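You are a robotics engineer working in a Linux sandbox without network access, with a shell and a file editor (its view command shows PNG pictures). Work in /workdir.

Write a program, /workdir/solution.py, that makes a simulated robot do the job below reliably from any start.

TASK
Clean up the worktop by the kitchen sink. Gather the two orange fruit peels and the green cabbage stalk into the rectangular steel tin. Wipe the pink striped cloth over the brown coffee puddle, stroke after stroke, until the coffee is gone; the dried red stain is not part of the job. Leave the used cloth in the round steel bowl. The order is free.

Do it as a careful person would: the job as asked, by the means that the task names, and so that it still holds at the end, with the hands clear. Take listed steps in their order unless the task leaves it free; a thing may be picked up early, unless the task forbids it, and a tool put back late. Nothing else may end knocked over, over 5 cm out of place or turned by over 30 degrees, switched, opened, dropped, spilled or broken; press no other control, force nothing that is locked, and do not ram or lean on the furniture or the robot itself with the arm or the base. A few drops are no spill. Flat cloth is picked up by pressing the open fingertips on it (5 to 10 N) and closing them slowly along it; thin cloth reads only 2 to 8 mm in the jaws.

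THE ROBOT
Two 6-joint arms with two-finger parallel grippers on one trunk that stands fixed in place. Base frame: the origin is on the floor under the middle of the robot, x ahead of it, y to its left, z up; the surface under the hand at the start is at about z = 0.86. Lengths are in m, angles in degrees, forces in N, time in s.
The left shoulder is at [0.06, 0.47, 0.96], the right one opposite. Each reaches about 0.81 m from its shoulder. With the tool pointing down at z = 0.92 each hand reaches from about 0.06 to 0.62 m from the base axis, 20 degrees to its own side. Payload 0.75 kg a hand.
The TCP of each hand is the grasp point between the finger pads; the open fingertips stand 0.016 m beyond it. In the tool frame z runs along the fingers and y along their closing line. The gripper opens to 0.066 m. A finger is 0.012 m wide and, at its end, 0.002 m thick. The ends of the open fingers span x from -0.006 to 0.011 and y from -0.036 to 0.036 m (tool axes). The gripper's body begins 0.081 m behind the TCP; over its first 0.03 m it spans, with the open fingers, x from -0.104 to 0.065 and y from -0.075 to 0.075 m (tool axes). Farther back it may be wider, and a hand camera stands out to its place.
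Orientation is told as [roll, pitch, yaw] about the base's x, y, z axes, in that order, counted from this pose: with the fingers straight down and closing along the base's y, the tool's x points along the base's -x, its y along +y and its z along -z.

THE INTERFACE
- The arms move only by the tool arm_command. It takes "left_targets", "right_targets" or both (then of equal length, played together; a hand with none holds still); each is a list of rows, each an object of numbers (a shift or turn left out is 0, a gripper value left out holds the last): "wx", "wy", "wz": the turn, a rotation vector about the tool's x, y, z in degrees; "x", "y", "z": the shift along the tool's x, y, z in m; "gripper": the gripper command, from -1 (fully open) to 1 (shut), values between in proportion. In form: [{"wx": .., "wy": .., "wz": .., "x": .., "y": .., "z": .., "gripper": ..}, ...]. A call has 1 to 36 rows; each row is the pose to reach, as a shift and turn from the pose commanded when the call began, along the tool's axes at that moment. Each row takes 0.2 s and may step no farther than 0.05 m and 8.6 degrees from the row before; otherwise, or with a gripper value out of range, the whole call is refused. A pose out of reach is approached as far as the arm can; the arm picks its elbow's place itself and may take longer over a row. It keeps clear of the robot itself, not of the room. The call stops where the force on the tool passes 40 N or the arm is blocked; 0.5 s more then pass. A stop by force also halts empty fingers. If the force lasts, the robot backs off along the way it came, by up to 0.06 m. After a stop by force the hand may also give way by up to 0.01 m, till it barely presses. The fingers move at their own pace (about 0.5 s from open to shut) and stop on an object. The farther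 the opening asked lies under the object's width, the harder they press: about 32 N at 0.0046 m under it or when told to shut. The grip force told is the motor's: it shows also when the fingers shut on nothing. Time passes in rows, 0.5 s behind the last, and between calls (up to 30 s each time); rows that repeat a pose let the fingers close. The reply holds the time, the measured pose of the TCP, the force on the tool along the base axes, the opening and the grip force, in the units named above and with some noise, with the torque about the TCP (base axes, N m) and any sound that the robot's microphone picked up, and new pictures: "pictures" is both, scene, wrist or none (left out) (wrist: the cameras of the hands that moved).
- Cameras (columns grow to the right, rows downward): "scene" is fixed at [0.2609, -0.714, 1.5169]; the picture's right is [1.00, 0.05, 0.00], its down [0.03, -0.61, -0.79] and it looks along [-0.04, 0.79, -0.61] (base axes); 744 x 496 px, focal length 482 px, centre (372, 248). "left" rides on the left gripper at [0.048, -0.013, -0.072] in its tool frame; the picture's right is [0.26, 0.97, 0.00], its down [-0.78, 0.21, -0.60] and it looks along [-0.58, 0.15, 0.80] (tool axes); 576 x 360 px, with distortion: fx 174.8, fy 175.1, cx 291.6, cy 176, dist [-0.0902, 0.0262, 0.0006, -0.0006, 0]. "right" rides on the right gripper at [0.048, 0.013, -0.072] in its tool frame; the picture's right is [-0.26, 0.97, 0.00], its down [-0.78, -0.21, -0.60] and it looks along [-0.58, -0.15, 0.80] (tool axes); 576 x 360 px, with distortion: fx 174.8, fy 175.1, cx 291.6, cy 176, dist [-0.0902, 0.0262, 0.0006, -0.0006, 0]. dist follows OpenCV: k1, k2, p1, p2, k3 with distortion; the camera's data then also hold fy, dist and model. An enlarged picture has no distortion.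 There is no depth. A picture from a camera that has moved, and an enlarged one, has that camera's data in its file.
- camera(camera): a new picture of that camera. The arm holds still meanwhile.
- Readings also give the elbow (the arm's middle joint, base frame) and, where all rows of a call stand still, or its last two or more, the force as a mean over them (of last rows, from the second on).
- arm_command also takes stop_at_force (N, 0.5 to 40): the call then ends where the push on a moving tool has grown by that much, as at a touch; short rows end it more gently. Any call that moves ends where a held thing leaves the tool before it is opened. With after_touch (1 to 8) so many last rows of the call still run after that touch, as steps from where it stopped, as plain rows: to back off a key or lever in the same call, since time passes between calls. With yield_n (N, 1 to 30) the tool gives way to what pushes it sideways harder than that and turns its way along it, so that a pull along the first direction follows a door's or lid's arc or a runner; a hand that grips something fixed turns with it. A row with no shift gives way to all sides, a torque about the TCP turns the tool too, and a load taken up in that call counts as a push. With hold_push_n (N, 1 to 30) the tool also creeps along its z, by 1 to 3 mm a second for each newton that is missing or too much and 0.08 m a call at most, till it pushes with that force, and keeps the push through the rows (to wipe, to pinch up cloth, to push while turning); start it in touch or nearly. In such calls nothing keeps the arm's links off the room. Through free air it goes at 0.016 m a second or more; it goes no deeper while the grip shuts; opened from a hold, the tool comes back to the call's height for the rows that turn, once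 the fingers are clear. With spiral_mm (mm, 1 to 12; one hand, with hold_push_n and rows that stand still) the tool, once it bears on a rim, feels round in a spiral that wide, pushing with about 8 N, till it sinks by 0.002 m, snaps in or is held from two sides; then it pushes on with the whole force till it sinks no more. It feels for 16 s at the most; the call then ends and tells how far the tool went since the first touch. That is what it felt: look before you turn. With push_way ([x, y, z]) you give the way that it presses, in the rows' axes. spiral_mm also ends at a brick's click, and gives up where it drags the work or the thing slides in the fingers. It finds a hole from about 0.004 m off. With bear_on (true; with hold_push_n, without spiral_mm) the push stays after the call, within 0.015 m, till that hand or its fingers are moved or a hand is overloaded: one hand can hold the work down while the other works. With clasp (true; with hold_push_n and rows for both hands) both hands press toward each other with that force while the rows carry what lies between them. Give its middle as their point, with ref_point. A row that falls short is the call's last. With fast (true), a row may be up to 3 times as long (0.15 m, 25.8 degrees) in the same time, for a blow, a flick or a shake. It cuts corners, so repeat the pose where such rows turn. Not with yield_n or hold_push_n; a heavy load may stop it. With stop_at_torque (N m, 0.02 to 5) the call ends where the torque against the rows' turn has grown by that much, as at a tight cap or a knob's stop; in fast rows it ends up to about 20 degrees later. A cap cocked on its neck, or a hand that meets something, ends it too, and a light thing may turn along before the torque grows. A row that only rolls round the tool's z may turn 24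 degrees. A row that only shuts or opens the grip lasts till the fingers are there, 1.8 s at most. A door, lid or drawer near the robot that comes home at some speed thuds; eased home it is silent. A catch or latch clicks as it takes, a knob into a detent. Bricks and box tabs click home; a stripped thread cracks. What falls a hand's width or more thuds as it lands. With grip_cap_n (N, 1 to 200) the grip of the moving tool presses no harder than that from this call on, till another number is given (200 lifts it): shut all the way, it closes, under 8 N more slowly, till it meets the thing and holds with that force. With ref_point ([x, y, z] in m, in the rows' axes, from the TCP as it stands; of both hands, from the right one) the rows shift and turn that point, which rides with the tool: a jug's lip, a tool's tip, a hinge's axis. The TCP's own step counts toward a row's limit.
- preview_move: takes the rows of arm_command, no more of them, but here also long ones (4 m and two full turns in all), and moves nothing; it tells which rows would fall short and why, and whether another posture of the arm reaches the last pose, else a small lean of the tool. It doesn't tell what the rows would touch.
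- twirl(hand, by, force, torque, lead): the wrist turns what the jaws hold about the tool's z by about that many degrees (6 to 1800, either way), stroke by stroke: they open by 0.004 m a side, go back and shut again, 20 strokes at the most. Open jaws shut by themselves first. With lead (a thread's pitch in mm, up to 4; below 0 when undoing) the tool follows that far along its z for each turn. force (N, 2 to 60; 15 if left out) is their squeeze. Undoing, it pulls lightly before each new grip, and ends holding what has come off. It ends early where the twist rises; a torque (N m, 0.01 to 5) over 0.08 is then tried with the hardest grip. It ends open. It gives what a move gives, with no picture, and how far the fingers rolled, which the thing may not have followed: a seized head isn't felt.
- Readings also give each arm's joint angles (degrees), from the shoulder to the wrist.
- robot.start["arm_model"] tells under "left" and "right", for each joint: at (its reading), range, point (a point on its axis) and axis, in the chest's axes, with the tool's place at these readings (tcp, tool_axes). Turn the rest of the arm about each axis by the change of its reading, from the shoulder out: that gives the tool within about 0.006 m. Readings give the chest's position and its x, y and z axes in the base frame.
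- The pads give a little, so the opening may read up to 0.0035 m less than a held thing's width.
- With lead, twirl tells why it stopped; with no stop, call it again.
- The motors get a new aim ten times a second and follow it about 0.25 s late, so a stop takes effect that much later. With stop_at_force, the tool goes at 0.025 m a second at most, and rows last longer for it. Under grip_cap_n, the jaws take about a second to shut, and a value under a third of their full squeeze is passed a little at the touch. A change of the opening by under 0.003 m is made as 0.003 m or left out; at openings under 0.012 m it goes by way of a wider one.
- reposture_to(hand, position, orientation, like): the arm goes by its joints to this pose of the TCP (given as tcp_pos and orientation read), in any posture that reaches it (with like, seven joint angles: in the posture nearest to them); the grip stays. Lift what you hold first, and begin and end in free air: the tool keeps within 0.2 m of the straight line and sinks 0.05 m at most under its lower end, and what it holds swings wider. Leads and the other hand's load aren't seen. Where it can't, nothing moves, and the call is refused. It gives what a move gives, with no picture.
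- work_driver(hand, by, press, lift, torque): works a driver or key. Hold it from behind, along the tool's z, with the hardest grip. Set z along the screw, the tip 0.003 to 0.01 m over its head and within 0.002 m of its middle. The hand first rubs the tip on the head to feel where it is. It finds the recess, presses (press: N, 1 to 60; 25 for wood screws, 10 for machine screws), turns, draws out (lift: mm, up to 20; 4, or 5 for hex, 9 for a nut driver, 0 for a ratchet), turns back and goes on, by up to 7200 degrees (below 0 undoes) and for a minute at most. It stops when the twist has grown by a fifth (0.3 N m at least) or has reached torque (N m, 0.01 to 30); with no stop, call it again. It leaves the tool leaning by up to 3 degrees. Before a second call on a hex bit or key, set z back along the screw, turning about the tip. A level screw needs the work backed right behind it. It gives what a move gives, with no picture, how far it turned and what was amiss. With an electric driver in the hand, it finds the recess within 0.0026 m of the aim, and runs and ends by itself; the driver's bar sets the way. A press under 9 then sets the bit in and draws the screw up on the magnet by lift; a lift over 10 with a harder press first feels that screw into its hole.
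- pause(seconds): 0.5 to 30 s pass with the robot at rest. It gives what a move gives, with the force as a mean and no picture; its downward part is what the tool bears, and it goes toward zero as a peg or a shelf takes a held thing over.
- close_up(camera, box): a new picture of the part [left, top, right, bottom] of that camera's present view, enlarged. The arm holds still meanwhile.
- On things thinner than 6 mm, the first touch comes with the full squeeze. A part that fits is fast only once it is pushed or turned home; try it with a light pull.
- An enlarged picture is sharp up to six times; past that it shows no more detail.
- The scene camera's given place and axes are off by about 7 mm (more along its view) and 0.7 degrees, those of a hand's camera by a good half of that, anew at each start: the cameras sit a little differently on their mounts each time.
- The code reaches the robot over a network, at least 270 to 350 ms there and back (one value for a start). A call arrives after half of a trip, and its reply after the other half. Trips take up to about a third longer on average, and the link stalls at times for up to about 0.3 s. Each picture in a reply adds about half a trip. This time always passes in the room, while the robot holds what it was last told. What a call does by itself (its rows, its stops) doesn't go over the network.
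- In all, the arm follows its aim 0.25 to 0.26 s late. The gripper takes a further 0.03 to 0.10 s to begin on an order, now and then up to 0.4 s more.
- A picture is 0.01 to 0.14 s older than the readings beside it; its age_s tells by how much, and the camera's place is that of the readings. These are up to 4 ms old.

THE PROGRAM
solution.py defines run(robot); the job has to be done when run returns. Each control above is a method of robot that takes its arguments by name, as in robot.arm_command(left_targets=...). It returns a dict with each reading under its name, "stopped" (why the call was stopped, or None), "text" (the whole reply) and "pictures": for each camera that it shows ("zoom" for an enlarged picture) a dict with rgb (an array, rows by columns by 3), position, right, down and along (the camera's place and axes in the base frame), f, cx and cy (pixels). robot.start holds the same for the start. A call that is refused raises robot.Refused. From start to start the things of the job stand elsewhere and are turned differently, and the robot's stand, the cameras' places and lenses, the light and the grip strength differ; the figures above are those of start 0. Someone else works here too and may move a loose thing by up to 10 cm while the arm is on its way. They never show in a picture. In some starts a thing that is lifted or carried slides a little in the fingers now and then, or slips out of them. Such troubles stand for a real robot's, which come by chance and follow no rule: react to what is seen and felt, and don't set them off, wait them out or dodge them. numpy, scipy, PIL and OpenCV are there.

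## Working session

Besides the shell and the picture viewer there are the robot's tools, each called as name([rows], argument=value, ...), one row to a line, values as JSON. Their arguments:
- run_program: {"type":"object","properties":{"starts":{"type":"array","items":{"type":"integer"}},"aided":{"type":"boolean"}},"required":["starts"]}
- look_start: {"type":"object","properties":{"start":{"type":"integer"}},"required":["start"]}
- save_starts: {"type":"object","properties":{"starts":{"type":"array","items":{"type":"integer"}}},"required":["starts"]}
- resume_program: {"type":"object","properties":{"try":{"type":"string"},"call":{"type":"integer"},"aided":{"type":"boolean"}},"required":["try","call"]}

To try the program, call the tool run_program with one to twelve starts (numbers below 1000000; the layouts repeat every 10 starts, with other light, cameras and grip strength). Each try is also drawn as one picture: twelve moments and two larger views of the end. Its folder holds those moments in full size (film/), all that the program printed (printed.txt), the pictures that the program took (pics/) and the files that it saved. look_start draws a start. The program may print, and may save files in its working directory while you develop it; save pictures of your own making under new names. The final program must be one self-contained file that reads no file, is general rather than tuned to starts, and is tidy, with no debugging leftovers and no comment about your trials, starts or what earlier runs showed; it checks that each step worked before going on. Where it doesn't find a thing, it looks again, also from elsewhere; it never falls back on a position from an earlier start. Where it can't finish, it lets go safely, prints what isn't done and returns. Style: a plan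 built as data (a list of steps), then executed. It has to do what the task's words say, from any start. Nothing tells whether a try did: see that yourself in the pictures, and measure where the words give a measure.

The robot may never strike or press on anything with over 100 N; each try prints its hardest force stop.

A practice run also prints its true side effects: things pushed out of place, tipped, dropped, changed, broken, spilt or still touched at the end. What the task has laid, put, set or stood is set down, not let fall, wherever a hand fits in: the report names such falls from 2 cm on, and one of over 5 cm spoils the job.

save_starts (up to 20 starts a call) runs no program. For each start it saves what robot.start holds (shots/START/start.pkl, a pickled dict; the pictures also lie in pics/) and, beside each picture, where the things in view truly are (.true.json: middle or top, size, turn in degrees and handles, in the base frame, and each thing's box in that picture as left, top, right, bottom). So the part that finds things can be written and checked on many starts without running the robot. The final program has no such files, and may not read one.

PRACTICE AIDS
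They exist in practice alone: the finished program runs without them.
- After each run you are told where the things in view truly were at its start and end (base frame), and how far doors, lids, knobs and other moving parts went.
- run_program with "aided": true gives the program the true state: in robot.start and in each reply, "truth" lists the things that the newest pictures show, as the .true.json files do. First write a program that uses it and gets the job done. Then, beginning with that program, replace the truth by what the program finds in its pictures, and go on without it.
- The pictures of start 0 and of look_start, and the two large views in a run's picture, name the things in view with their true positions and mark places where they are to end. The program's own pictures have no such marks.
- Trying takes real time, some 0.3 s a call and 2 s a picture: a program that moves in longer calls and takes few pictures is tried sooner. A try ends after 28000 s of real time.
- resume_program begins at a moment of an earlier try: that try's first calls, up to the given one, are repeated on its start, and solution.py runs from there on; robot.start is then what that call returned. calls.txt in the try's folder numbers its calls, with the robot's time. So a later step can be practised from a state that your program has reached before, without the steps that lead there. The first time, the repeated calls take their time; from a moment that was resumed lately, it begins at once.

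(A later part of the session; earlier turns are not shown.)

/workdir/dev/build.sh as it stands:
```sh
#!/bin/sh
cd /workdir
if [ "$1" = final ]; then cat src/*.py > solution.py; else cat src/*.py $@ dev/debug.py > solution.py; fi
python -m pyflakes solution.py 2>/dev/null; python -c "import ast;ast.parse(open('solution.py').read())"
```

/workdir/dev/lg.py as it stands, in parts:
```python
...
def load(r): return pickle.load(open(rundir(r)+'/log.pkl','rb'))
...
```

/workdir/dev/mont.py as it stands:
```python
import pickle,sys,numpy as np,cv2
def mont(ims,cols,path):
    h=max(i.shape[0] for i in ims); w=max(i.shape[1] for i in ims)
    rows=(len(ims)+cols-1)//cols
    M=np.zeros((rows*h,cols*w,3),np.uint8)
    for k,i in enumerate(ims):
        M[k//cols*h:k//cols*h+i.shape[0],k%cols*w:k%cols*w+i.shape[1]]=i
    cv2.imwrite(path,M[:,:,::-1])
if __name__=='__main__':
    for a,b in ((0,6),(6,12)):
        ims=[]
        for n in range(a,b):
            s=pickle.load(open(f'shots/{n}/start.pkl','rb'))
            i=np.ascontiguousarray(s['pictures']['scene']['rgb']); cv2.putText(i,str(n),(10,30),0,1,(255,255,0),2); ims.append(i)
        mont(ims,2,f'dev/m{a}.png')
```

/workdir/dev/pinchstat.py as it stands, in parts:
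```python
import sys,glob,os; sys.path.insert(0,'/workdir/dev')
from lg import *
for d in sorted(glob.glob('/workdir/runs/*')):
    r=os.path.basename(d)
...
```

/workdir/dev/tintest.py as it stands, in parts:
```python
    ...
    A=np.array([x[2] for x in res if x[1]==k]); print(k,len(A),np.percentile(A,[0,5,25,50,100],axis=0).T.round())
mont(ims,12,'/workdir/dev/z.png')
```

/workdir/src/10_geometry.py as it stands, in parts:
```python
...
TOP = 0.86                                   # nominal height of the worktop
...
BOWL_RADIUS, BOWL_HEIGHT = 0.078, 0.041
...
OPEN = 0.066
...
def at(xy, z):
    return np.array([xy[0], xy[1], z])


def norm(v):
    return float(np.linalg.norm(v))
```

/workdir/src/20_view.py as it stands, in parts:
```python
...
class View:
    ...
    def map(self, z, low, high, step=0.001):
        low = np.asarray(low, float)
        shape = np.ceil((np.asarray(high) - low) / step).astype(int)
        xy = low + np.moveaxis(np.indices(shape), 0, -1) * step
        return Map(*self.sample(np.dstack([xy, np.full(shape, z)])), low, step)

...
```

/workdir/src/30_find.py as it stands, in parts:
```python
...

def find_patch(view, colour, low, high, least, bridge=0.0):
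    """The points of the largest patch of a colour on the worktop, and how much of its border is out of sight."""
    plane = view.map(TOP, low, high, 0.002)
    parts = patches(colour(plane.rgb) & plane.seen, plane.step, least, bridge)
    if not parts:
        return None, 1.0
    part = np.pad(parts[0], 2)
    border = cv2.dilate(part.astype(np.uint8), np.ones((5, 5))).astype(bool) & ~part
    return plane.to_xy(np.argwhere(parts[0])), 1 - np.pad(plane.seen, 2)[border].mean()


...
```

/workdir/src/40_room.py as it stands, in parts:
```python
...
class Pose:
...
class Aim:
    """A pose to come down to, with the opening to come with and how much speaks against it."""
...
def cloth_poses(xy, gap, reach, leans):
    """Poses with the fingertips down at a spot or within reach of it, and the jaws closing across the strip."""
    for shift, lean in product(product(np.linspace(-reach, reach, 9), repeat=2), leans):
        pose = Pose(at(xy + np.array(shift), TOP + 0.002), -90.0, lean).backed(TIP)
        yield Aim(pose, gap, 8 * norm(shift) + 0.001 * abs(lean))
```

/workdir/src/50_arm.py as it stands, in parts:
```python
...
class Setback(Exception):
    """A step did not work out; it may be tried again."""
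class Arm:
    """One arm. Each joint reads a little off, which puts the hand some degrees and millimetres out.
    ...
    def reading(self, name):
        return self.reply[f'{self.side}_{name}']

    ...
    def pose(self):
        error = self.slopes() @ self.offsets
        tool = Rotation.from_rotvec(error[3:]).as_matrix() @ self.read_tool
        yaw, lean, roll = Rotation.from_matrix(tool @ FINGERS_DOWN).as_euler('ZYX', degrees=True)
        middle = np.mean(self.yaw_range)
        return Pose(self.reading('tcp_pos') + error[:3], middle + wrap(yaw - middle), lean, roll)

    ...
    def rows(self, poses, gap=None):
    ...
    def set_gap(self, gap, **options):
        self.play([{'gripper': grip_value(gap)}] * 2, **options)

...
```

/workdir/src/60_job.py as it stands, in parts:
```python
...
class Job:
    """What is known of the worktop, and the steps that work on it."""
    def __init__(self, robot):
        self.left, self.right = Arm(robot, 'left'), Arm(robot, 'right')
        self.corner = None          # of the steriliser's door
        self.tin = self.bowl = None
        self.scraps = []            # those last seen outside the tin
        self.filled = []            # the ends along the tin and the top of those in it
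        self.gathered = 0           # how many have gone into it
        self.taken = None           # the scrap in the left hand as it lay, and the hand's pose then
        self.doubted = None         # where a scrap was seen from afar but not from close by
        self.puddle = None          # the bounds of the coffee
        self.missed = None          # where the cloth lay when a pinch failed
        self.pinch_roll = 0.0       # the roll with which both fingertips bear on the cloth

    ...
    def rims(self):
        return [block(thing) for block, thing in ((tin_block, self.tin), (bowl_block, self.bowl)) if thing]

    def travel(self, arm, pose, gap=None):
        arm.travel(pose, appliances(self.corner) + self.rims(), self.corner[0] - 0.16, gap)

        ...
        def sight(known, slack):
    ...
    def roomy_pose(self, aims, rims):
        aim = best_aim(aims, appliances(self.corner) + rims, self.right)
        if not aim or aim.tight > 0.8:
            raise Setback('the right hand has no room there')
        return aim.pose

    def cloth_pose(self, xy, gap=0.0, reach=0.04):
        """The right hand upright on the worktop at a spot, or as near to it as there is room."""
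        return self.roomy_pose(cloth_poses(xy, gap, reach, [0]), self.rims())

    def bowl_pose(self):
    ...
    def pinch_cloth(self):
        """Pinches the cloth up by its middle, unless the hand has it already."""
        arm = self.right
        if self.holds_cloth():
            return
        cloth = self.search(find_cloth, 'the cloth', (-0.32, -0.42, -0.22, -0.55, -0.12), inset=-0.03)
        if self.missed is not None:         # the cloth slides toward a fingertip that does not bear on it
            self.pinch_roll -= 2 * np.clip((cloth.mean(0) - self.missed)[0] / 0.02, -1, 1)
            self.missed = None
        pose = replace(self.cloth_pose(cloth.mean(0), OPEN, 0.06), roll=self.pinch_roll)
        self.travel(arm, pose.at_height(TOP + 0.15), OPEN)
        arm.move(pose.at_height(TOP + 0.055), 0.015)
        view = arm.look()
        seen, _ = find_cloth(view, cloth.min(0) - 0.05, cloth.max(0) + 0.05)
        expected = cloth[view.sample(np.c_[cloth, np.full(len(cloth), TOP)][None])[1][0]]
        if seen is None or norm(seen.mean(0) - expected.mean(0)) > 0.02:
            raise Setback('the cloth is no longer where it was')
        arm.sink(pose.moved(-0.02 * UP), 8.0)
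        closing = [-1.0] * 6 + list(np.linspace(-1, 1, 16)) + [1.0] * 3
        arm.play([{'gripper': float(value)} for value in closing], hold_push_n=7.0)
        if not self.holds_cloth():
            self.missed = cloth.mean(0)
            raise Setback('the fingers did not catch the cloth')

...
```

```bash
cd /workdir && python - <<'E'
def sub(f,a,b):
    s=open(f).read(); assert s.count(a)==1,(f,a,s.count(a)); open(f,'w').write(s.replace(a,b))
sub('src/60_job.py',"self.pinch_roll = 0.0       # the roll with which both fingertips bear on the cloth","self.pinch_roll = -1.2      # keeps both fingertips on the cloth, as the push tips the hand the other way")
E
cat > dev/endsheet.py <<'E'
# start / end crops of the scene for each try of a run
import sys,glob,os,cv2,numpy as np; sys.path.insert(0,'/workdir/dev')
from mont import mont
ims=[]
for d in sorted(glob.glob('/workdir/runs/*'),key=os.path.getmtime):
    r=os.path.basename(d)
    if not any(r.startswith(p) for p in sys.argv[1:]): continue
    f=sorted(glob.glob(d+'/film/*.png'))[-1]
    im=cv2.imread(f)[...,::-1].copy(); print(r,im.shape)
    cv2.putText(im,r,(4,16),0,0.6,(255,255,0),2); ims.append(im)
mont(ims,3,'/workdir/dev/z.png')
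E
python dev/endsheet.py 018
```

```text
018_start5621 (400, 640, 3)
018_start1203 (400, 640, 3)
018_start91239 (400, 640, 3)
018_start40514 (400, 640, 3)
018_start777778 (400, 640, 3)
018_start350 (400, 640, 3)
```

View /workdir/runs/018_start350/film.png

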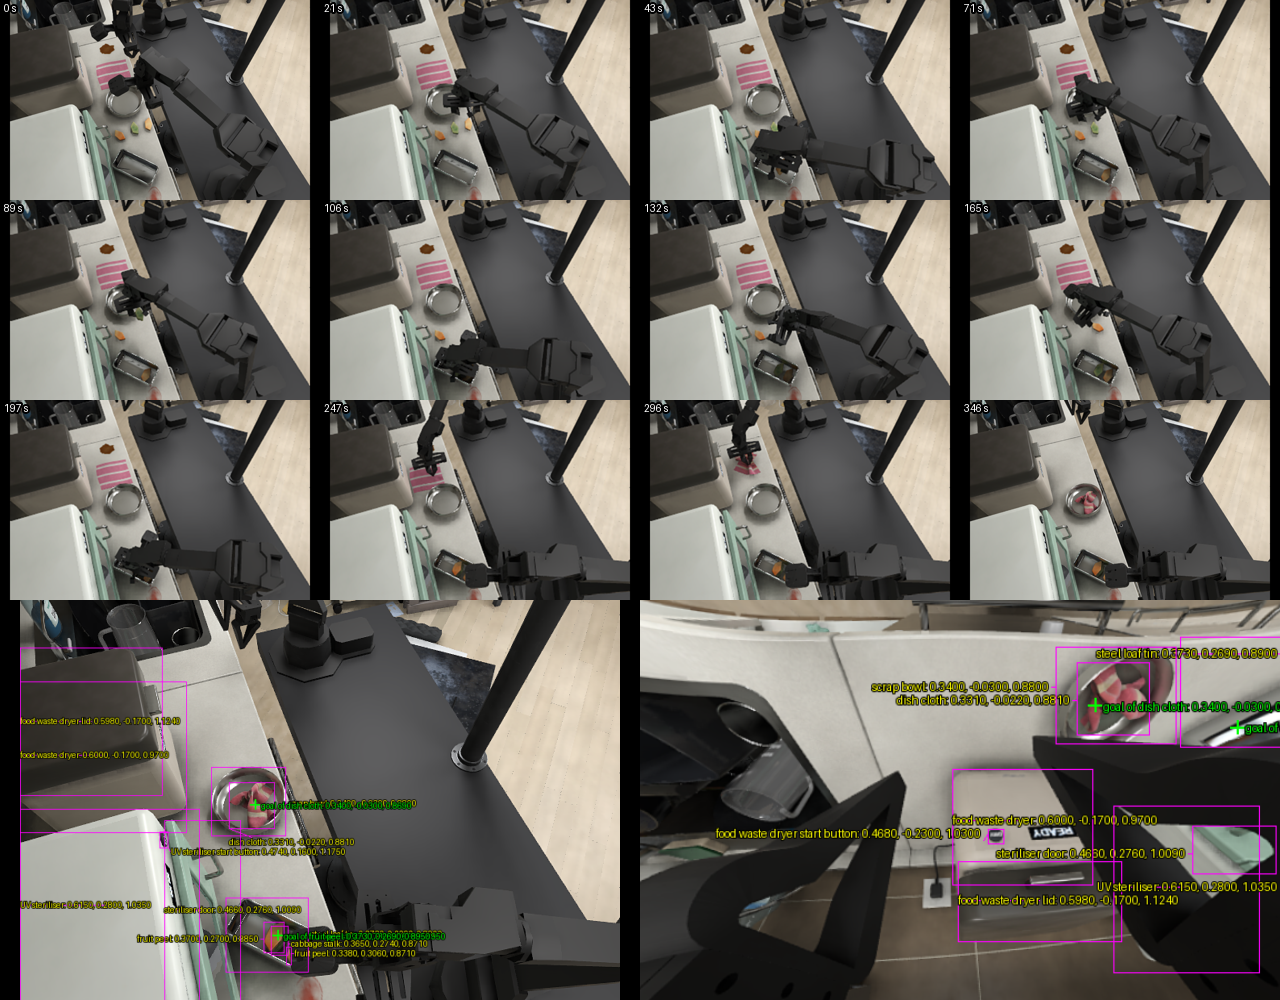

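```bash
cd /workdir && cat > dev/endsheet.py <<'E'
# puddle at the start / at the end (film frames), with the brown tint left; and the whole end frame
import sys,glob,os,cv2,numpy as np; sys.path.insert(0,'/workdir/dev')
from mont import mont
ims=[]
for d in sorted(glob.glob('/workdir/runs/*')):
    r=os.path.basename(d)
    if not any(r.startswith(p) for p in sys.argv[1:]): continue
    F=sorted(glob.glob(d+'/film/*.png')); A=[cv2.imread(f)[...,::-1].astype(np.float32)+1 for f in F]
    best=None
    for a in A[:7]:
        R,G,B=np.moveaxis(a,-1,0); m=((B<0.55*G)&(G<0.72*R)&(R>55)&(R<170)).astype(np.uint8); m[190:]=0; m[:,:120]=0; m[:,330:]=0
        n,l,s,c=cv2.connectedComponentsWithStats(cv2.morphologyEx(m,cv2.MORPH_OPEN,np.ones((3,3))))
        if n>1:
            k=1+s[1:,4].argmax()
            if best is None or s[k,4]>best[0]: best=(s[k,4],l==k,c[k],a)
    _,m,c,a=best; b=A[-1]
    ring=(cv2.dilate(m.astype(np.uint8),np.ones((21,21)))>0)&~(cv2.dilate(m.astype(np.uint8),np.ones((9,9)))>0)
    def tint(x): t=np.log(x[...,0]/x[...,2]); return cv2.blur(t,(3,3))-np.median(t[ring])
    print(r,'area',best[0],'tint start %.2f end mean %.4f max %.3f'%(tint(a)[m].mean(),tint(b)[m].mean(),tint(b)[m].max()))
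    x,y=c.astype(int); y=max(y,30)
    crop=lambda i:cv2.resize(i[y-30:y+30,x-30:x+30].clip(0,255).astype(np.uint8),None,fx=2.5,fy=2.5,interpolation=cv2.INTER_CUBIC)
    whole=cv2.resize(b[20:400,100:400].clip(0,255).astype(np.uint8),(237,300),interpolation=cv2.INTER_AREA)
    im=np.hstack([np.vstack([crop(a),crop(b)]),whole]).copy(); cv2.putText(im,r[4:],(4,14),0,0.5,(0,0,255),1); ims.append(im)
mont(ims,4 if len(ims)>6 else 3,'/workdir/dev/z.png')
E
python dev/endsheet.py 018
```

```text
018_start1203 area 204 tint start 1.65 end mean -0.0029 max 0.001
018_start350 area 401 tint start 1.38 end mean -0.0022 max 0.002
018_start40514 area 276 tint start 1.26 end mean -0.0013 max 0.003
018_start5621 area 211 tint start 1.46 end mean -0.0048 max -0.001
018_start777778 area 69 tint start 0.49 end mean 0.5276 max 0.801
018_start91239 area 182 tint start 1.65 end mean -0.0004 max 0.006
```

View /workdir/dev/z.png

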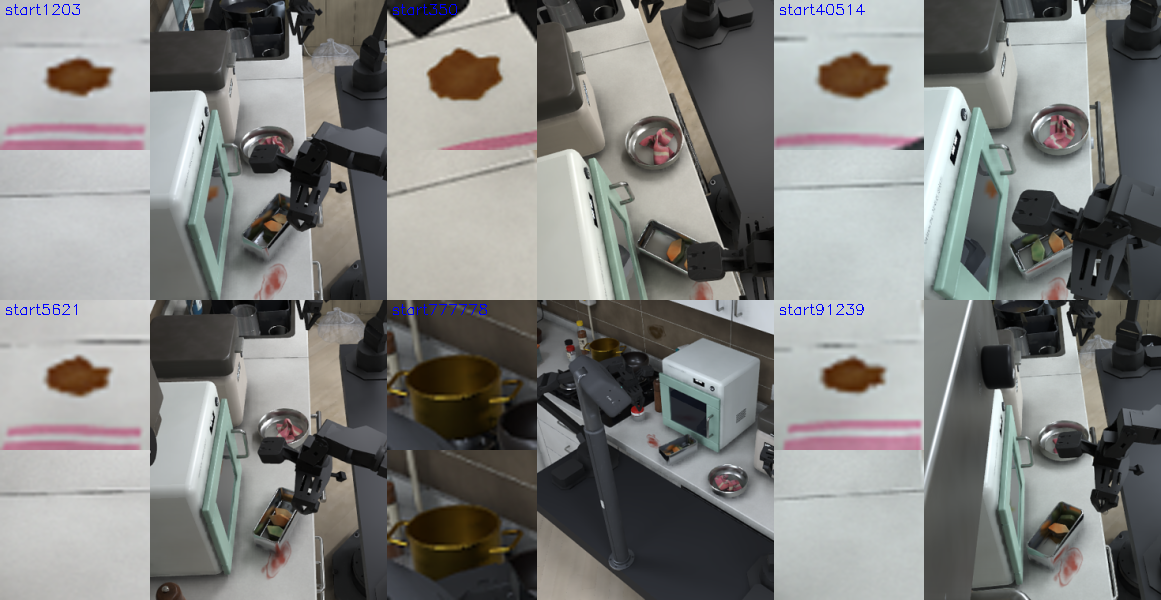

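```bash
cd /workdir && python - <<'E'
s=open('dev/endsheet.py').read()
a=s.index("        R,G,B="); b=s.index("    _,m,c,a=best")
s=s[:a]+'''        R,G,B=np.moveaxis(a,-1,0); m=((B<0.55*G)&(G<0.72*R)&(R>45)&(R<170)).astype(np.uint8)
        n,l,s,c=cv2.connectedComponentsWithStats(cv2.morphologyEx(m,cv2.MORPH_OPEN,np.ones((3,3))))
        for k in range(1,n):
            if s[k,4]<30 or np.median((R/B)[l==k])<3.2 or np.median(R[l==k])>150: continue
            q=(l==k).astype(np.uint8); rg=(cv2.dilate(q,np.ones((15,15)))>0)&~(cv2.dilate(q,np.ones((9,9)))>0)
            if np.mean((a[rg].min(1)>0.8*a[rg].max(1))&(a[rg].min(1)>90))<0.85: continue
            if best is None or s[k,4]>best[0]: best=(s[k,4],l==k,c[k],a)
    if best is None: print(r,'no puddle in the film'); continue
'''+s[b:]
s=s.replace("y=max(y,30)","y=np.clip(y,30,370); x=np.clip(x,30,610)").replace("b[20:400,100:400]","b[20:400,max(min(x-200,340),0):][:,:300] if x>330 else b[20:400,100:400]").replace("cv2.resize(b[20:400,max","cv2.resize((b[20:400,max").replace("b[20:400,100:400].clip","b[20:400,100:400]).clip")
open('dev/endsheet.py','w').write(s)
E
python dev/endsheet.py 018 016
```

```text
016_start60 no puddle in the film
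016_start61 area 323 tint start 1.29 end mean -0.0014 max 0.002
016_start62 area 339 tint start 1.47 end mean -0.0017 max 0.004
016_start63 area 942 tint start 1.31 end mean -0.0017 max 0.005
016_start64 area 220 tint start 1.25 end mean -0.0033 max 0.002
016_start65 no puddle in the film
016_start66 no puddle in the film
016_start67 no puddle in the film
016_start68 no puddle in the film
016_start69 no puddle in the film
018_start1203 area 204 tint start 1.65 end mean -0.0029 max 0.001
018_start350 area 401 tint start 1.38 end mean -0.0022 max 0.002
018_start40514 area 276 tint start 1.26 end mean -0.0013 max 0.003
018_start5621 area 211 tint start 1.46 end mean -0.0048 max -0.001
018_start777778 no puddle in the film
018_start91239 area 182 tint start 1.65 end mean -0.0004 max 0.006
```

```bash
cd /workdir && ls runs/018_start777778/pics | tail -8; cat runs/018_start777778/pics/$(ls runs/018_start777778/pics | grep json | tail -1) | head -c 600
```

```text
174_right.json
174_right.png
176_right.json
176_right.png
178_right.json
178_right.png
185_right.json
185_right.png
{"position": [0.1616, -0.081, 1.1778], "right": [-0.018, 0.9948, 0.1005], "down": [0.651, -0.0646, 0.7563], "along": [0.7588, 0.0791, -0.6464], "f": 174.8, "cx": 291.6, "cy": 176.0, "fy": 175.1, "dist": [-0.0902, 0.0262, 0.0006, -0.0006, 0], "model": "radial", "age_s": 0.036}
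```

```bash
cd /workdir && cat > dev/coffee.py <<'E'
# puddle before / after from the right hand's saved pictures (independent of the program's own verdict)
import sys,glob,os,json,cv2,numpy as np; sys.path.insert(0,'/workdir/dev')
from mont import mont
def grab(f,c,h,step=0.001):
    p=json.load(open(f[:-4]+'.json')); im=cv2.imread(f)[...,::-1].astype(np.float32)+1
    g=np.mgrid[-h:h:step,-h:h:step]; P=np.dstack([g[0]+c[0],g[1]+c[1],np.full(g[0].shape,0.86)])
    q=(P-p['position'])@np.array([p['right'],p['down'],p['along']]).T; q[...,2]=np.maximum(q[...,2],1e-3)
    x,y=(q[...,0]/q[...,2]).clip(-3,3),(q[...,1]/q[...,2]).clip(-3,3); r=x*x+y*y; k=1+r*(p['dist'][0]+r*p['dist'][1])
    return cv2.remap(im,(p['f']*x*k+p['cx']).astype(np.float32),(p['fy']*y*k+p['cy']).astype(np.float32),cv2.INTER_LINEAR,borderValue=(1,1,1)),P
ims=[]
for d in sorted(glob.glob('/workdir/runs/*')):
    r=os.path.basename(d)
    if not any(r.startswith(p) for p in sys.argv[1:]): continue
    F=sorted(glob.glob(d+'/pics/*_right.png'),key=lambda f:int(os.path.basename(f).split('_')[0]))[1:]
    a,P=grab(F[0],(0.35,-0.37),0.14); R,G,B=np.moveaxis(a,-1,0); m=((B<0.6*G)&(G<0.78*R)&(R>45)&(R<170)).astype(np.uint8)
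    n,l,s,c=cv2.connectedComponentsWithStats(m); k=1+s[1:,4].argmax(); c=P[l==k].mean(0)[:2]
    def tint(f):
        x,_=grab(f,c,0.07); ok=(x.min(2)>60)&~((x[...,0]>1.15*x[...,1])&(x[...,2]>0.93*x[...,1])); ok=cv2.erode(ok.astype(np.uint8),np.ones((7,7)))>0
        t=np.log((x[...,0]+x[...,1])/2/x[...,2]); t=t-np.median(t[ok]) if ok.any() else t
        return x,ok,(cv2.GaussianBlur(t*ok,(0,0),5)/(cv2.GaussianBlur(ok*1.0,(0,0),5)+1e-3))
    a=grab(F[0],c,0.07)[0]; later=[(tint(f),f) for f in F[-6:]]
    (b,ok,t),f=max(later[::-1],key=lambda e:round(e[0][1][20:-20,20:-20].mean(),1)-0.3*abs(json.load(open(e[1][:-4]+'.json'))['position'][1]-c[1]))
    print(r,'puddle %d cm2'%(s[k,4]/100),'| after:',os.path.basename(f),'in sight %.2f'%ok[20:-20,20:-20].mean(),'max tint %.3f'%t[20:-20,20:-20].max())
    im=np.vstack([a,b]).clip(0,255).astype(np.uint8).copy(); cv2.putText(im,r[9:],(4,14),0,0.5,(0,0,255),1); ims.append(im)
mont(ims,10,'/workdir/dev/z.png')
E
python dev/coffee.py 018 016
```

```text
016_start60 puddle 28 cm2 | after: 154_right.png in sight 1.00 max tint 0.009
016_start61 puddle 28 cm2 | after: 156_right.png in sight 0.99 max tint 0.004
016_start62 puddle 29 cm2 | after: 171_right.png in sight 1.00 max tint 0.009
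016_start63 puddle 36 cm2 | after: 169_right.png in sight 0.99 max tint 0.009
016_start64 puddle 33 cm2 | after: 152_right.png in sight 1.00 max tint 0.008
016_start65 puddle 30 cm2 | after: 155_right.png in sight 0.99 max tint 0.016
016_start66 puddle 33 cm2 | after: 156_right.png in sight 1.00 max tint 0.007
016_start67 puddle 34 cm2 | after: 147_right.png in sight 1.00 max tint 0.007
016_start68 puddle 29 cm2 | after: 155_right.png in sight 1.00 max tint 0.004
016_start69 puddle 26 cm2 | after: 150_right.png in sight 1.00 max tint 0.009
018_start1203 puddle 25 cm2 | after: 155_right.png in sight 1.00 max tint 0.004
018_start350 puddle 32 cm2 | after: 170_right.png in sight 1.00 max tint 0.005
018_start40514 puddle 31 cm2 | after: 157_right.png in sight 1.00 max tint 0.007
018_start5621 puddle 33 cm2 | after: 141_right.png in sight 1.00 max tint 0.008
018_start777778 puddle 31 cm2 | after: 172_right.png in sight 1.00 max tint 0.004
018_start91239 puddle 30 cm2 | after: 170_right.png in sight 1.00 max tint 0.007
```

View /workdir/dev/z.png

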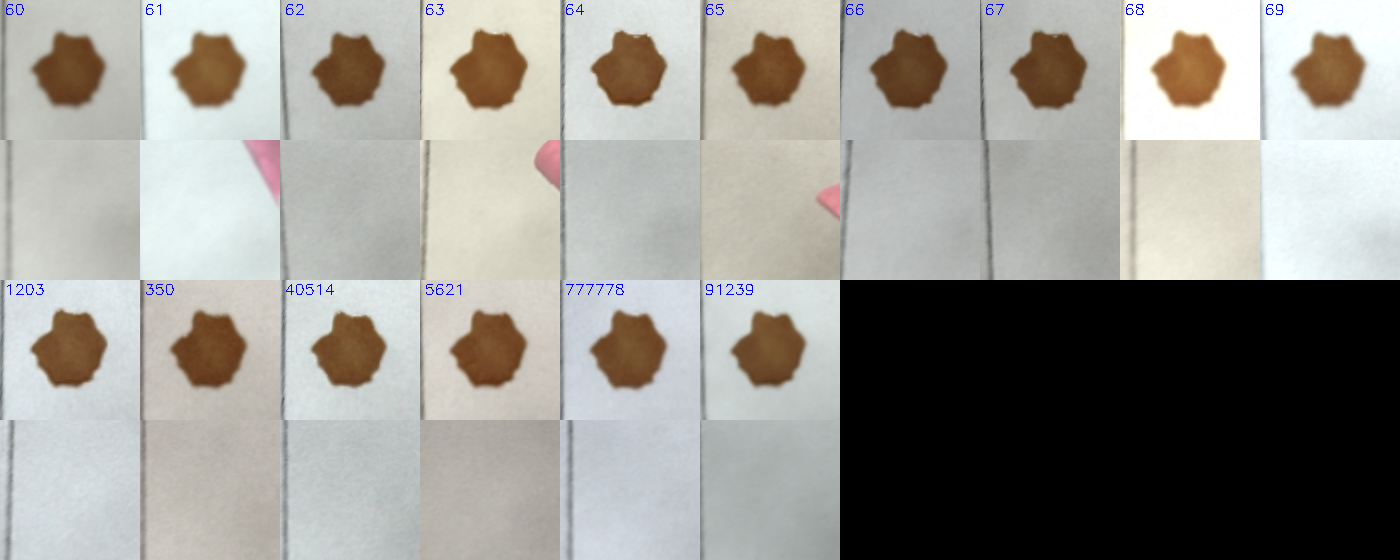

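```bash
cd /workdir; cat dev/only_cloth.py dev/only_scraps.py; cat > dev/faults.py <<'E'


# ======== fault injection (development only) ========
import sys as _s, os as _os
_FAULTS = dict(FAULTS)
def _stack():
    fr, st = _s._getframe(2), []
    while fr: st.append(fr.f_code.co_name); fr = fr.f_back
    return st
_play = Arm.play
def _faulty_play(self, rows, **options):
    st = _stack()
    for key, (part, skip) in list(_FAULTS.items()):
        names = key.split('/')
        if all(n in st for n in names) and len(rows) >= 3 and 0.001 < self.gap and self.reading('grasp_force') > 2:
            if skip:
                _FAULTS[key] = (part, skip - 1); continue
            del _FAULTS[key]
            _play(self, rows[:max(int(len(rows) * part), 1)], **options)
            print('FAULT slip', key, (self.tcp * 1000).round())
            _play(self, [{'gripper': -1.0}] * 4); _play(self, [{'gripper': 1.0}] * 4)
            self.reply['stopped'] = 'the held thing left the tool'
            return self.reply['stopped']
    return _play(self, rows, **options)
Arm.play = _faulty_play
E
cat > dev/f_cloth.py <<'E'
FAULTS = {'stroke/lower_cloth/follow': (0.2, 0), 'coffee_left/look_aside': (1.0, 1), 'lower_into_bowl/travel': (0.8, 1)}
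E
dev/build.sh dev/only_cloth.py dev/f_cloth.py dev/faults.py
```

```text
PLAN = [PLAN[0]] + PLAN[6:]

PLAN = PLAN[:5]
```

```bash
cd /workdir && printf '\nPLAN = PLAN[:2] + PLAN[6:]\n' > dev/only_cloth.py && dev/build.sh dev/only_cloth.py dev/f_cloth.py dev/faults.py
```

```text
(no output)
```

run_program(starts=[100,103], aided=true)

```text
start 100: the program ran to its end; ended at 182 s after 58 calls; force stops 0; side effects: none; picture: runs/019_start100/film.png
truly, at the start (base frame, m): fruit peel middle [0.274, 0.105, 0.867], turned -106.0 degrees; steel loaf tin middle [0.374, 0.268, 0.89], turned 46.0 degrees; cabbage stalk middle [0.334, 0.104, 0.867], turned -90.0 degrees; fruit peel middle [0.403, 0.114, 0.867], turned -63.0 degrees; dish cloth middle [0.353, -0.203, 0.861], its own corners [[0.279, -0.123, 0.861], [0.274, -0.272, 0.862], [0.424, -0.28, 0.861], [0.428, -0.13, 0.862]], 100% lying open; scrap bowl middle [0.34, -0.03, 0.88], turned -90.0 degrees; UV steriliser start button middle [0.474, 0.16, 1.175], slid to -0.0 (shut 0.0, open 0.002); food waste dryer start button middle [0.468, -0.23, 1.03], slid to -0.0 (shut 0.0, open 0.002); steriliser door middle [0.466, 0.276, 1.009], turned to 0.0 degrees (shut 0.0, open 100.0); food waste dryer lid middle [0.598, -0.17, 1.124], turned to -0.0 degrees (shut 0.0, open 95.0); food waste dryer middle [0.6, -0.17, 0.97], turned -90.0 degrees; dishwasher program dial middle [0.256, -0.098, 0.737], turned to 0.0 degrees (shut 0.0, open 240.0); UV steriliser middle [0.615, 0.28, 1.035], turned -90.0 degrees
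truly, at the end (base frame, m): fruit peel middle [0.274, 0.105, 0.867], turned -106.0 degrees; steel loaf tin middle [0.374, 0.268, 0.89], turned 46.0 degrees; cabbage stalk middle [0.334, 0.104, 0.867], turned -90.0 degrees; fruit peel middle [0.403, 0.114, 0.867], turned -63.0 degrees; dish cloth middle [0.325, -0.032, 0.881], its own corners [[0.312, -0.039, 0.867], [0.351, -0.065, 0.867], [0.366, 0.002, 0.867], [0.289, -0.003, 0.867]], 24% lying open; scrap bowl middle [0.34, -0.03, 0.88], turned -90.0 degrees; food waste dryer start button middle [0.468, -0.23, 1.03], slid to -0.0 (shut 0.0, open 0.002); steriliser door middle [0.466, 0.276, 1.009], turned to 0.0 degrees (shut 0.0, open 100.0); dial middle [0.43, 0.58, 0.908], turned to 0.0 degrees (shut 0.0, open 355.0); UV steriliser start button middle [0.474, 0.16, 1.175], slid to -0.0 (shut 0.0, open 0.002); kitchen timer middle [0.43, 0.58, 0.877], turned -90.0 degrees; food waste dryer lid middle [0.598, -0.17, 1.124], turned to -0.0 degrees (shut 0.0, open 95.0); pepper mill middle [0.55, 0.55, 0.95], turned -90.0 degrees; gas hob front left knob middle [0.365, 0.675, 0.88], turned to 0.0 degrees (shut 0.0, open 160.0); food waste dryer middle [0.6, -0.17, 0.97], turned -90.0 degrees; UV steriliser middle [0.615, 0.28, 1.035], turned -90.0 degrees
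truly, parts that move: UV steriliser start button slides from 0 (shut) to 2 (open) mm: -0 at the start, -0 to -0 on the way, -0 at the end; food waste dryer start button slides from 0 (shut) to 2 (open) mm: -0 at the start, -0 to -0 on the way, -0 at the end; steriliser door turns from 0 (shut) to 100 (open) degrees: 0 at the start, 0 to 0 on the way, 0 at the end; food waste dryer lid turns from 0 (shut) to 95 (open) degrees: -0 at the start, -0 to -0 on the way, -0 at the end; dishwasher program dial turns from 0 (shut) to 240 (open) degrees: 0 at the start, 0 to 0 on the way, 0 at the end; dial turns from 0 (shut) to 355 (open) degrees: 0 at the start, 0 to 0 on the way, 0 at the end; cutlery drawer slides from 0 (shut) to 390 (open) mm: 0 at the start, 0 to 0 on the way, 0 at the end; gas hob front left knob turns from 0 (shut) to 160 (open) degrees: 0 at the start, 0 to 0 on the way, 0 at the end
FAULT slip coffee_left/look_aside [ 327. -202. 1058.]
wipe the coffee up: the right hand was stopped: the held thing left the tool
All done.
cpu 4 s

start 103: the program ran to its end; ended at 175 s after 55 calls; force stops 0; side effects: none; picture: runs/019_start103/film.png
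truly, at the start (base frame, m): fruit peel middle [0.326, 0.056, 0.867], turned 122.0 degrees; steel loaf tin middle [0.398, 0.211, 0.89], turned -33.0 degrees; cabbage stalk middle [0.384, 0.054, 0.867], turned -90.0 degrees; fruit peel middle [0.458, 0.062, 0.867], turned -85.0 degrees; dish cloth middle [0.403, -0.253, 0.861], its own corners [[0.329, -0.173, 0.861], [0.324, -0.322, 0.862], [0.474, -0.33, 0.861], [0.478, -0.18, 0.862]], 100% lying open; scrap bowl middle [0.421, -0.086, 0.88], turned 2.0 degrees; food waste dryer start button middle [0.518, -0.28, 1.03], slid to -0.0 (shut 0.0, open 0.002); UV steriliser start button middle [0.523, 0.11, 1.175], slid to -0.0 (shut 0.0, open 0.002); steriliser door middle [0.516, 0.226, 1.009], turned to 0.0 degrees (shut 0.0, open 100.0); food waste dryer lid middle [0.648, -0.22, 1.124], turned to -0.0 degrees (shut 0.0, open 95.0); dishwasher program dial middle [0.306, -0.148, 0.737], turned to 0.0 degrees (shut 0.0, open 240.0); food waste dryer middle [0.65, -0.22, 0.97], turned -90.0 degrees; dishwasher power button middle [0.315, -0.09, 0.731], slid to -0.0 (shut 0.0, open 0.002); UV steriliser middle [0.665, 0.23, 1.035], turned -90.0 degrees
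truly, at the end (base frame, m): fruit peel middle [0.326, 0.056, 0.867], turned 122.0 degrees; steel loaf tin middle [0.398, 0.211, 0.89], turned -33.0 degrees; cabbage stalk middle [0.384, 0.054, 0.867], turned -90.0 degrees; fruit peel middle [0.458, 0.062, 0.867], turned -85.0 degrees; dish cloth middle [0.412, -0.094, 0.884], its own corners [[0.414, -0.148, 0.867], [0.428, -0.085, 0.868], [0.41, -0.025, 0.867], [0.39, -0.15, 0.874]], 32% lying open; scrap bowl middle [0.421, -0.086, 0.88], turned 1.0 degrees; food waste dryer start button middle [0.518, -0.28, 1.03], slid to -0.0 (shut 0.0, open 0.002); steriliser door middle [0.516, 0.226, 1.009], turned to 0.0 degrees (shut 0.0, open 100.0); UV steriliser start button middle [0.523, 0.11, 1.175], slid to -0.0 (shut 0.0, open 0.002); dial middle [0.48, 0.53, 0.908], turned to 0.0 degrees (shut 0.0, open 355.0); kitchen timer middle [0.48, 0.53, 0.877], turned -90.0 degrees; food waste dryer lid middle [0.648, -0.22, 1.124], turned to -0.0 degrees (shut 0.0, open 95.0); pepper mill middle [0.6, 0.5, 0.95], turned -90.0 degrees; gas hob front left knob middle [0.415, 0.625, 0.88], turned to 0.0 degrees (shut 0.0, open 160.0); UV steriliser middle [0.665, 0.23, 1.035], turned -90.0 degrees; food waste dryer middle [0.65, -0.22, 0.97], turned -90.0 degrees
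truly, parts that move: food waste dryer start button slides from 0 (shut) to 2 (open) mm: -0 at the start, -0 to -0 on the way, -0 at the end; UV steriliser start button slides from 0 (shut) to 2 (open) mm: -0 at the start, -0 to -0 on the way, -0 at the end; steriliser door turns from 0 (shut) to 100 (open) degrees: 0 at the start, 0 to 0 on the way, 0 at the end; food waste dryer lid turns from 0 (shut) to 95 (open) degrees: -0 at the start, -0 to -0 on the way, -0 at the end; dishwasher program dial turns from 0 (shut) to 240 (open) degrees: 0 at the start, 0 to 0 on the way, 0 at the end; dishwasher power button slides from 0 (shut) to 2 (open) mm: -0 at the start, -0 to -0 on the way, -0 at the end; dishwasher start button slides from 0 (shut) to 2 (open) mm: -0 at the start, -0 to -0 on the way, -0 at the end; dial turns from 0 (shut) to 355 (open) degrees: 0 at the start, 0 to 0 on the way, 0 at the end
FAULT slip coffee_left/look_aside [ 376. -252. 1059.]
wipe the coffee up: the right hand was stopped: the held thing left the tool
FAULT slip lower_into_bowl/travel [ 411.  -81. 1003.]
leave the cloth in the bowl: the right hand was stopped: the held thing left the tool
All done.
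cpu 4 s
```

```bash
cd /workdir && python dev/lg.py 019_start100 25 99 all | sed -E 's/p\([^ ]* T\([^ ]* s\([^ ]* p\([^ ]* //' | cut -c1-150
```

```text
25 r travel/_faulty_play (357,-266,967) (-2,1,-91) F (1,-1,-9) g2.7/14 
26 r travel/_faulty_play (328,-200,1059) (1,-6,-2) F (1,0,-10) g2.7/14 
27 r travel/_faulty_play (328,-199,1061) (1,-6,-1) F (2,3,-7) g65.6/0 
28 r travel/_faulty_play (328,-199,1062) (1,-6,-1) F (4,4,-4) g0.0/26 the held thing left the tool
29 r travel/_faulty_play (272,-196,1116) (2,-13,13) F (9,12,7) g66.0/0 
30 PIC6 search/look_from TRUE C(322,-200,871) B(340,-30,880)-90.0
       find_patch [('array', (2036, 2), array([ 0.32869057, -0.19696767])), np.float64(0.0)]
       best_aim (329,-197,878) -90,0,0 c0.0 t0.0
31 r travel/_faulty_play (326,-196,1023) (0,2,-89) F (0,2,7) g66.0/0 
32 r pinch_cloth/_faulty_play (331,-194,915) (-1,2,-91) F (1,2,6) g66.0/0 
33 PIC7 wipe/pinch_cloth 
       find_patch [('array', (2193, 2), array([ 0.32159052, -0.205174  ])), np.float64(0.22852233676975942)]
34 r sink/_faulty_play (331,-194,878) (-1,2,-91) F (-1,0,2) g66.0/0 row 12 (right hand): force
35 r sink/_faulty_play (332,-194,878) (-1,2,-92) F (-3,-4,0) g66.0/0 row 4 (right hand): force
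36 r pinch_cloth/_faulty_play (332,-190,878) (0,3,-91) F (-4,-2,12) g3.4/33 
       best_aim (345,-271,878) -90,0,0 c0.0 t0.0
       best_aim (345,-471,878) -90,0,0 c0.0 t0.0
       best_aim (345,-271,878) -90,0,0 c0.0 t0.0
       best_aim (322,-271,878) -90,0,0 c0.0 t0.0
       best_aim (322,-471,878) -90,0,0 c0.0 t0.0
       best_aim (322,-271,878) -90,0,0 c0.0 t0.0
       best_aim (358,-271,878) -90,0,0 c80.0 t0.8
       best_aim (368,-471,878) -90,0,0 c0.0 t0.0
       best_aim (358,-271,878) -90,0,0 c80.0 t0.8
37 r follow/_faulty_play (349,-276,878) (0,2,-92) F (-9,-10,10) g3.4/32 
38 r follow/_faulty_play (325,-269,879) (0,2,-92) F (-10,-10,9) g3.4/33 
39 r follow/_faulty_play (360,-269,878) (0,2,-92) F (-9,-11,10) g3.4/33 
40 r follow/_faulty_play (347,-270,878) (0,2,-92) F (-10,-10,12) g3.4/33 
41 r follow/_faulty_play (325,-269,878) (0,2,-92) F (-8,-11,12) g3.4/33 
42 r follow/_faulty_play (360,-269,878) (0,2,-92) F (-9,-10,10) g3.4/33 
43 r travel/_faulty_play (357,-267,965) (-2,1,-91) F (1,0,-9) g3.4/33 
44 r travel/_faulty_play (328,-200,1061) (1,-6,-2) F (1,1,-10) g3.4/33 
45 PIC8 coffee_left/look_aside TRUE C(337,-202,1042) B(340,-30,880)-90.0
       coffee_film []
46 r travel/_faulty_play (323,-186,1074) (3,-6,0) F (-9,-12,-9) g3.4/33 
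47 PIC9 lower_into_bowl/look_aside TRUE C(332,-186,1055) B(340,-30,880)-90.0
       find_bowl (337,-33)-3° s0.41
       best_aim (337,-33,878) -90,0,0 c0.0 t0.0
48 r travel/_faulty_play (338,-28,1032) (0,1,-90) F (-15,-26,-12) g3.1/33 
49 PIC10 lay_cloth/lower_into_bowl TRUE C(339,-35,1012) B(340,-30,880)-90.0
       find_bowl (336,-32)-2° s0.40
       best_aim (336,-32,878) -90,0,0 c0.0 t0.0
50 r travel/_faulty_play (337,-26,974) (-1,0,-90) F (16,27,5) g3.1/33 
51 PIC11 lay_cloth/lower_into_bowl TRUE C(338,-35,953) B(340,-30,880)-90.0
       find_bowl (336,-32)-0° s0.32
       best_aim (336,-32,878) -90,0,0 c0.0 t0.0
52 r lower_into_bowl/_faulty_play (337,-28,934) (-1,2,-91) F (15,24,2) g3.1/33 
53 r lower_into_bowl/_faulty_play (338,-28,910) (0,3,-91) F (5,9,4) g3.1/33 
54 r set_gap/_faulty_play (340,-28,909) (1,3,-91) F (5,11,4) g40.1/0 
55 r lower_into_bowl/_faulty_play (339,-29,997) (0,2,-91) F (-4,-5,-9) g40.1/0 
56 r travel/_faulty_play (272,-29,1115) (2,-13,13) F (11,27,15) g66.0/0 
57 PIC12 cloth_is_in_bowl/look_from TRUE C(325,-32,881) B(340,-30,880)-90.0
       find_bowl (334,-29)-3° s0.48
       lies_in_bowl True
58 r travel/_faulty_play (270,-279,1115) (3,-12,15) F (7,10,10) g66.0/0 
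```

View /workdir/runs/019_start100/film.png

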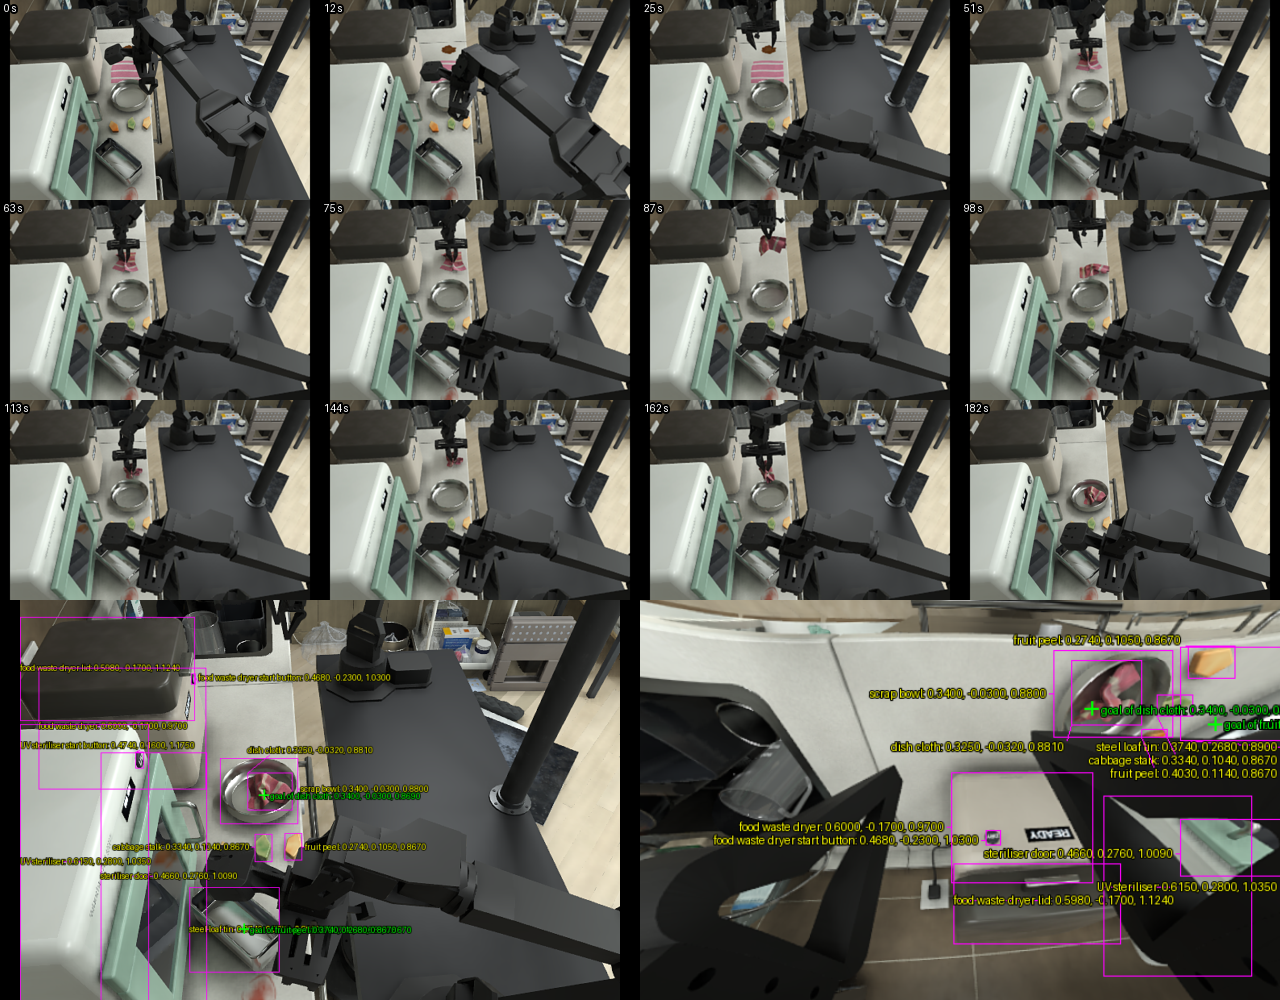

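```bash
cd /workdir && python - <<'E'
def sub(f,a,b):
    s=open(f).read(); assert s.count(a)==1,(f,a,s.count(a)); open(f,'w').write(s.replace(a,b))
sub('src/40_room.py','''        yield Aim(pose, gap, 8 * norm(shift) + 0.001 * abs(lean))
''','''        yield Aim(pose, gap, 8 * norm(shift) + 0.001 * abs(lean))


def pinches(cloth, xy, reach):
    """Poses near a spot for pinching the cloth, the better the more of its points lie between the fingertips."""
    for aim in cloth_poses(xy, OPEN, reach, [0]):
        between = np.all(np.abs(cloth - aim.pose.position[:2]) < (OPEN / 2, 0.01), 1)
        aim.cost = 8 * norm(aim.pose.position[:2] - cloth.mean(0)) + 1 - between.sum() * PATCH_STEP ** 2 / (OPEN * 0.02)
        yield aim
''')
sub('src/30_find.py','''def find_patch(view, colour, low, high, least, bridge=0.0):
    """The points of the largest patch of a colour on the worktop, and how much of its border is out of sight."""
    plane = view.map(TOP, low, high, 0.002)
''','''PATCH_STEP = 0.002


def find_patch(view, colour, low, high, least, bridge=0.0):
    """The points of the largest patch of a colour on the worktop, and how much of its border is out of sight."""
    plane = view.map(TOP, low, high, PATCH_STEP)
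''')
sub('src/60_job.py','''    def cloth_pose(self, xy, gap=0.0, reach=0.04):
        """The right hand upright on the worktop at a spot, or as near to it as there is room."""
        return self.roomy_pose(cloth_poses(xy, gap, reach, [0]), self.rims())
''','''    def cloth_pose(self, xy):
        """The right hand upright on the worktop at a spot, or as near to it as there is room."""
        return self.roomy_pose(cloth_poses(xy, 0.0, 0.04, [0]), self.rims())

    def pinch_pose(self, cloth):
        """The right hand on the cloth: on the worktop, or in the bowl if the cloth hangs mostly into that."""
        middle = cloth.mean(0)
        if self.bowl and norm(middle - self.bowl.xy) < BOWL_RADIUS:
            spot = self.bowl.xy + np.clip(middle - self.bowl.xy, (-0.008, -0.028), (0.008, 0.028))
            return self.roomy_pose(pinches(cloth, spot, 0.008), [])
        return self.roomy_pose(pinches(cloth, middle, 0.06), self.rims())
''')
sub('src/60_job.py',"replace(self.cloth_pose(cloth.mean(0), OPEN, 0.06), roll=self.pinch_roll)","replace(self.pinch_pose(cloth), roll=self.pinch_roll)")
E
cat > dev/f_rim.py <<'E'

PLAN = PLAN[:2] + PLAN[-2:]
_lower = Job.lower_into_bowl
_drops = [0.10, 0.08, 0.06]
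def _dropping(self):
    if _drops:
        d = _drops.pop(0); arm = self.right
        self.travel(arm, Pose(at(self.bowl.xy + (0, -d), TOP + 0.17), -60.0))
        print('FAULT drop at', d)
        arm.set_gap(OPEN); arm.set_gap(OPEN); arm.set_gap(0.0); arm.set_gap(0.0)
        raise Setback('left the tool')
    _lower(self)
Job.lower_into_bowl = _dropping
PLAN[-2].tries = 7; PLAN[-2].needs = ''
E
dev/build.sh dev/f_rim.py
```

```text
(no output)
```

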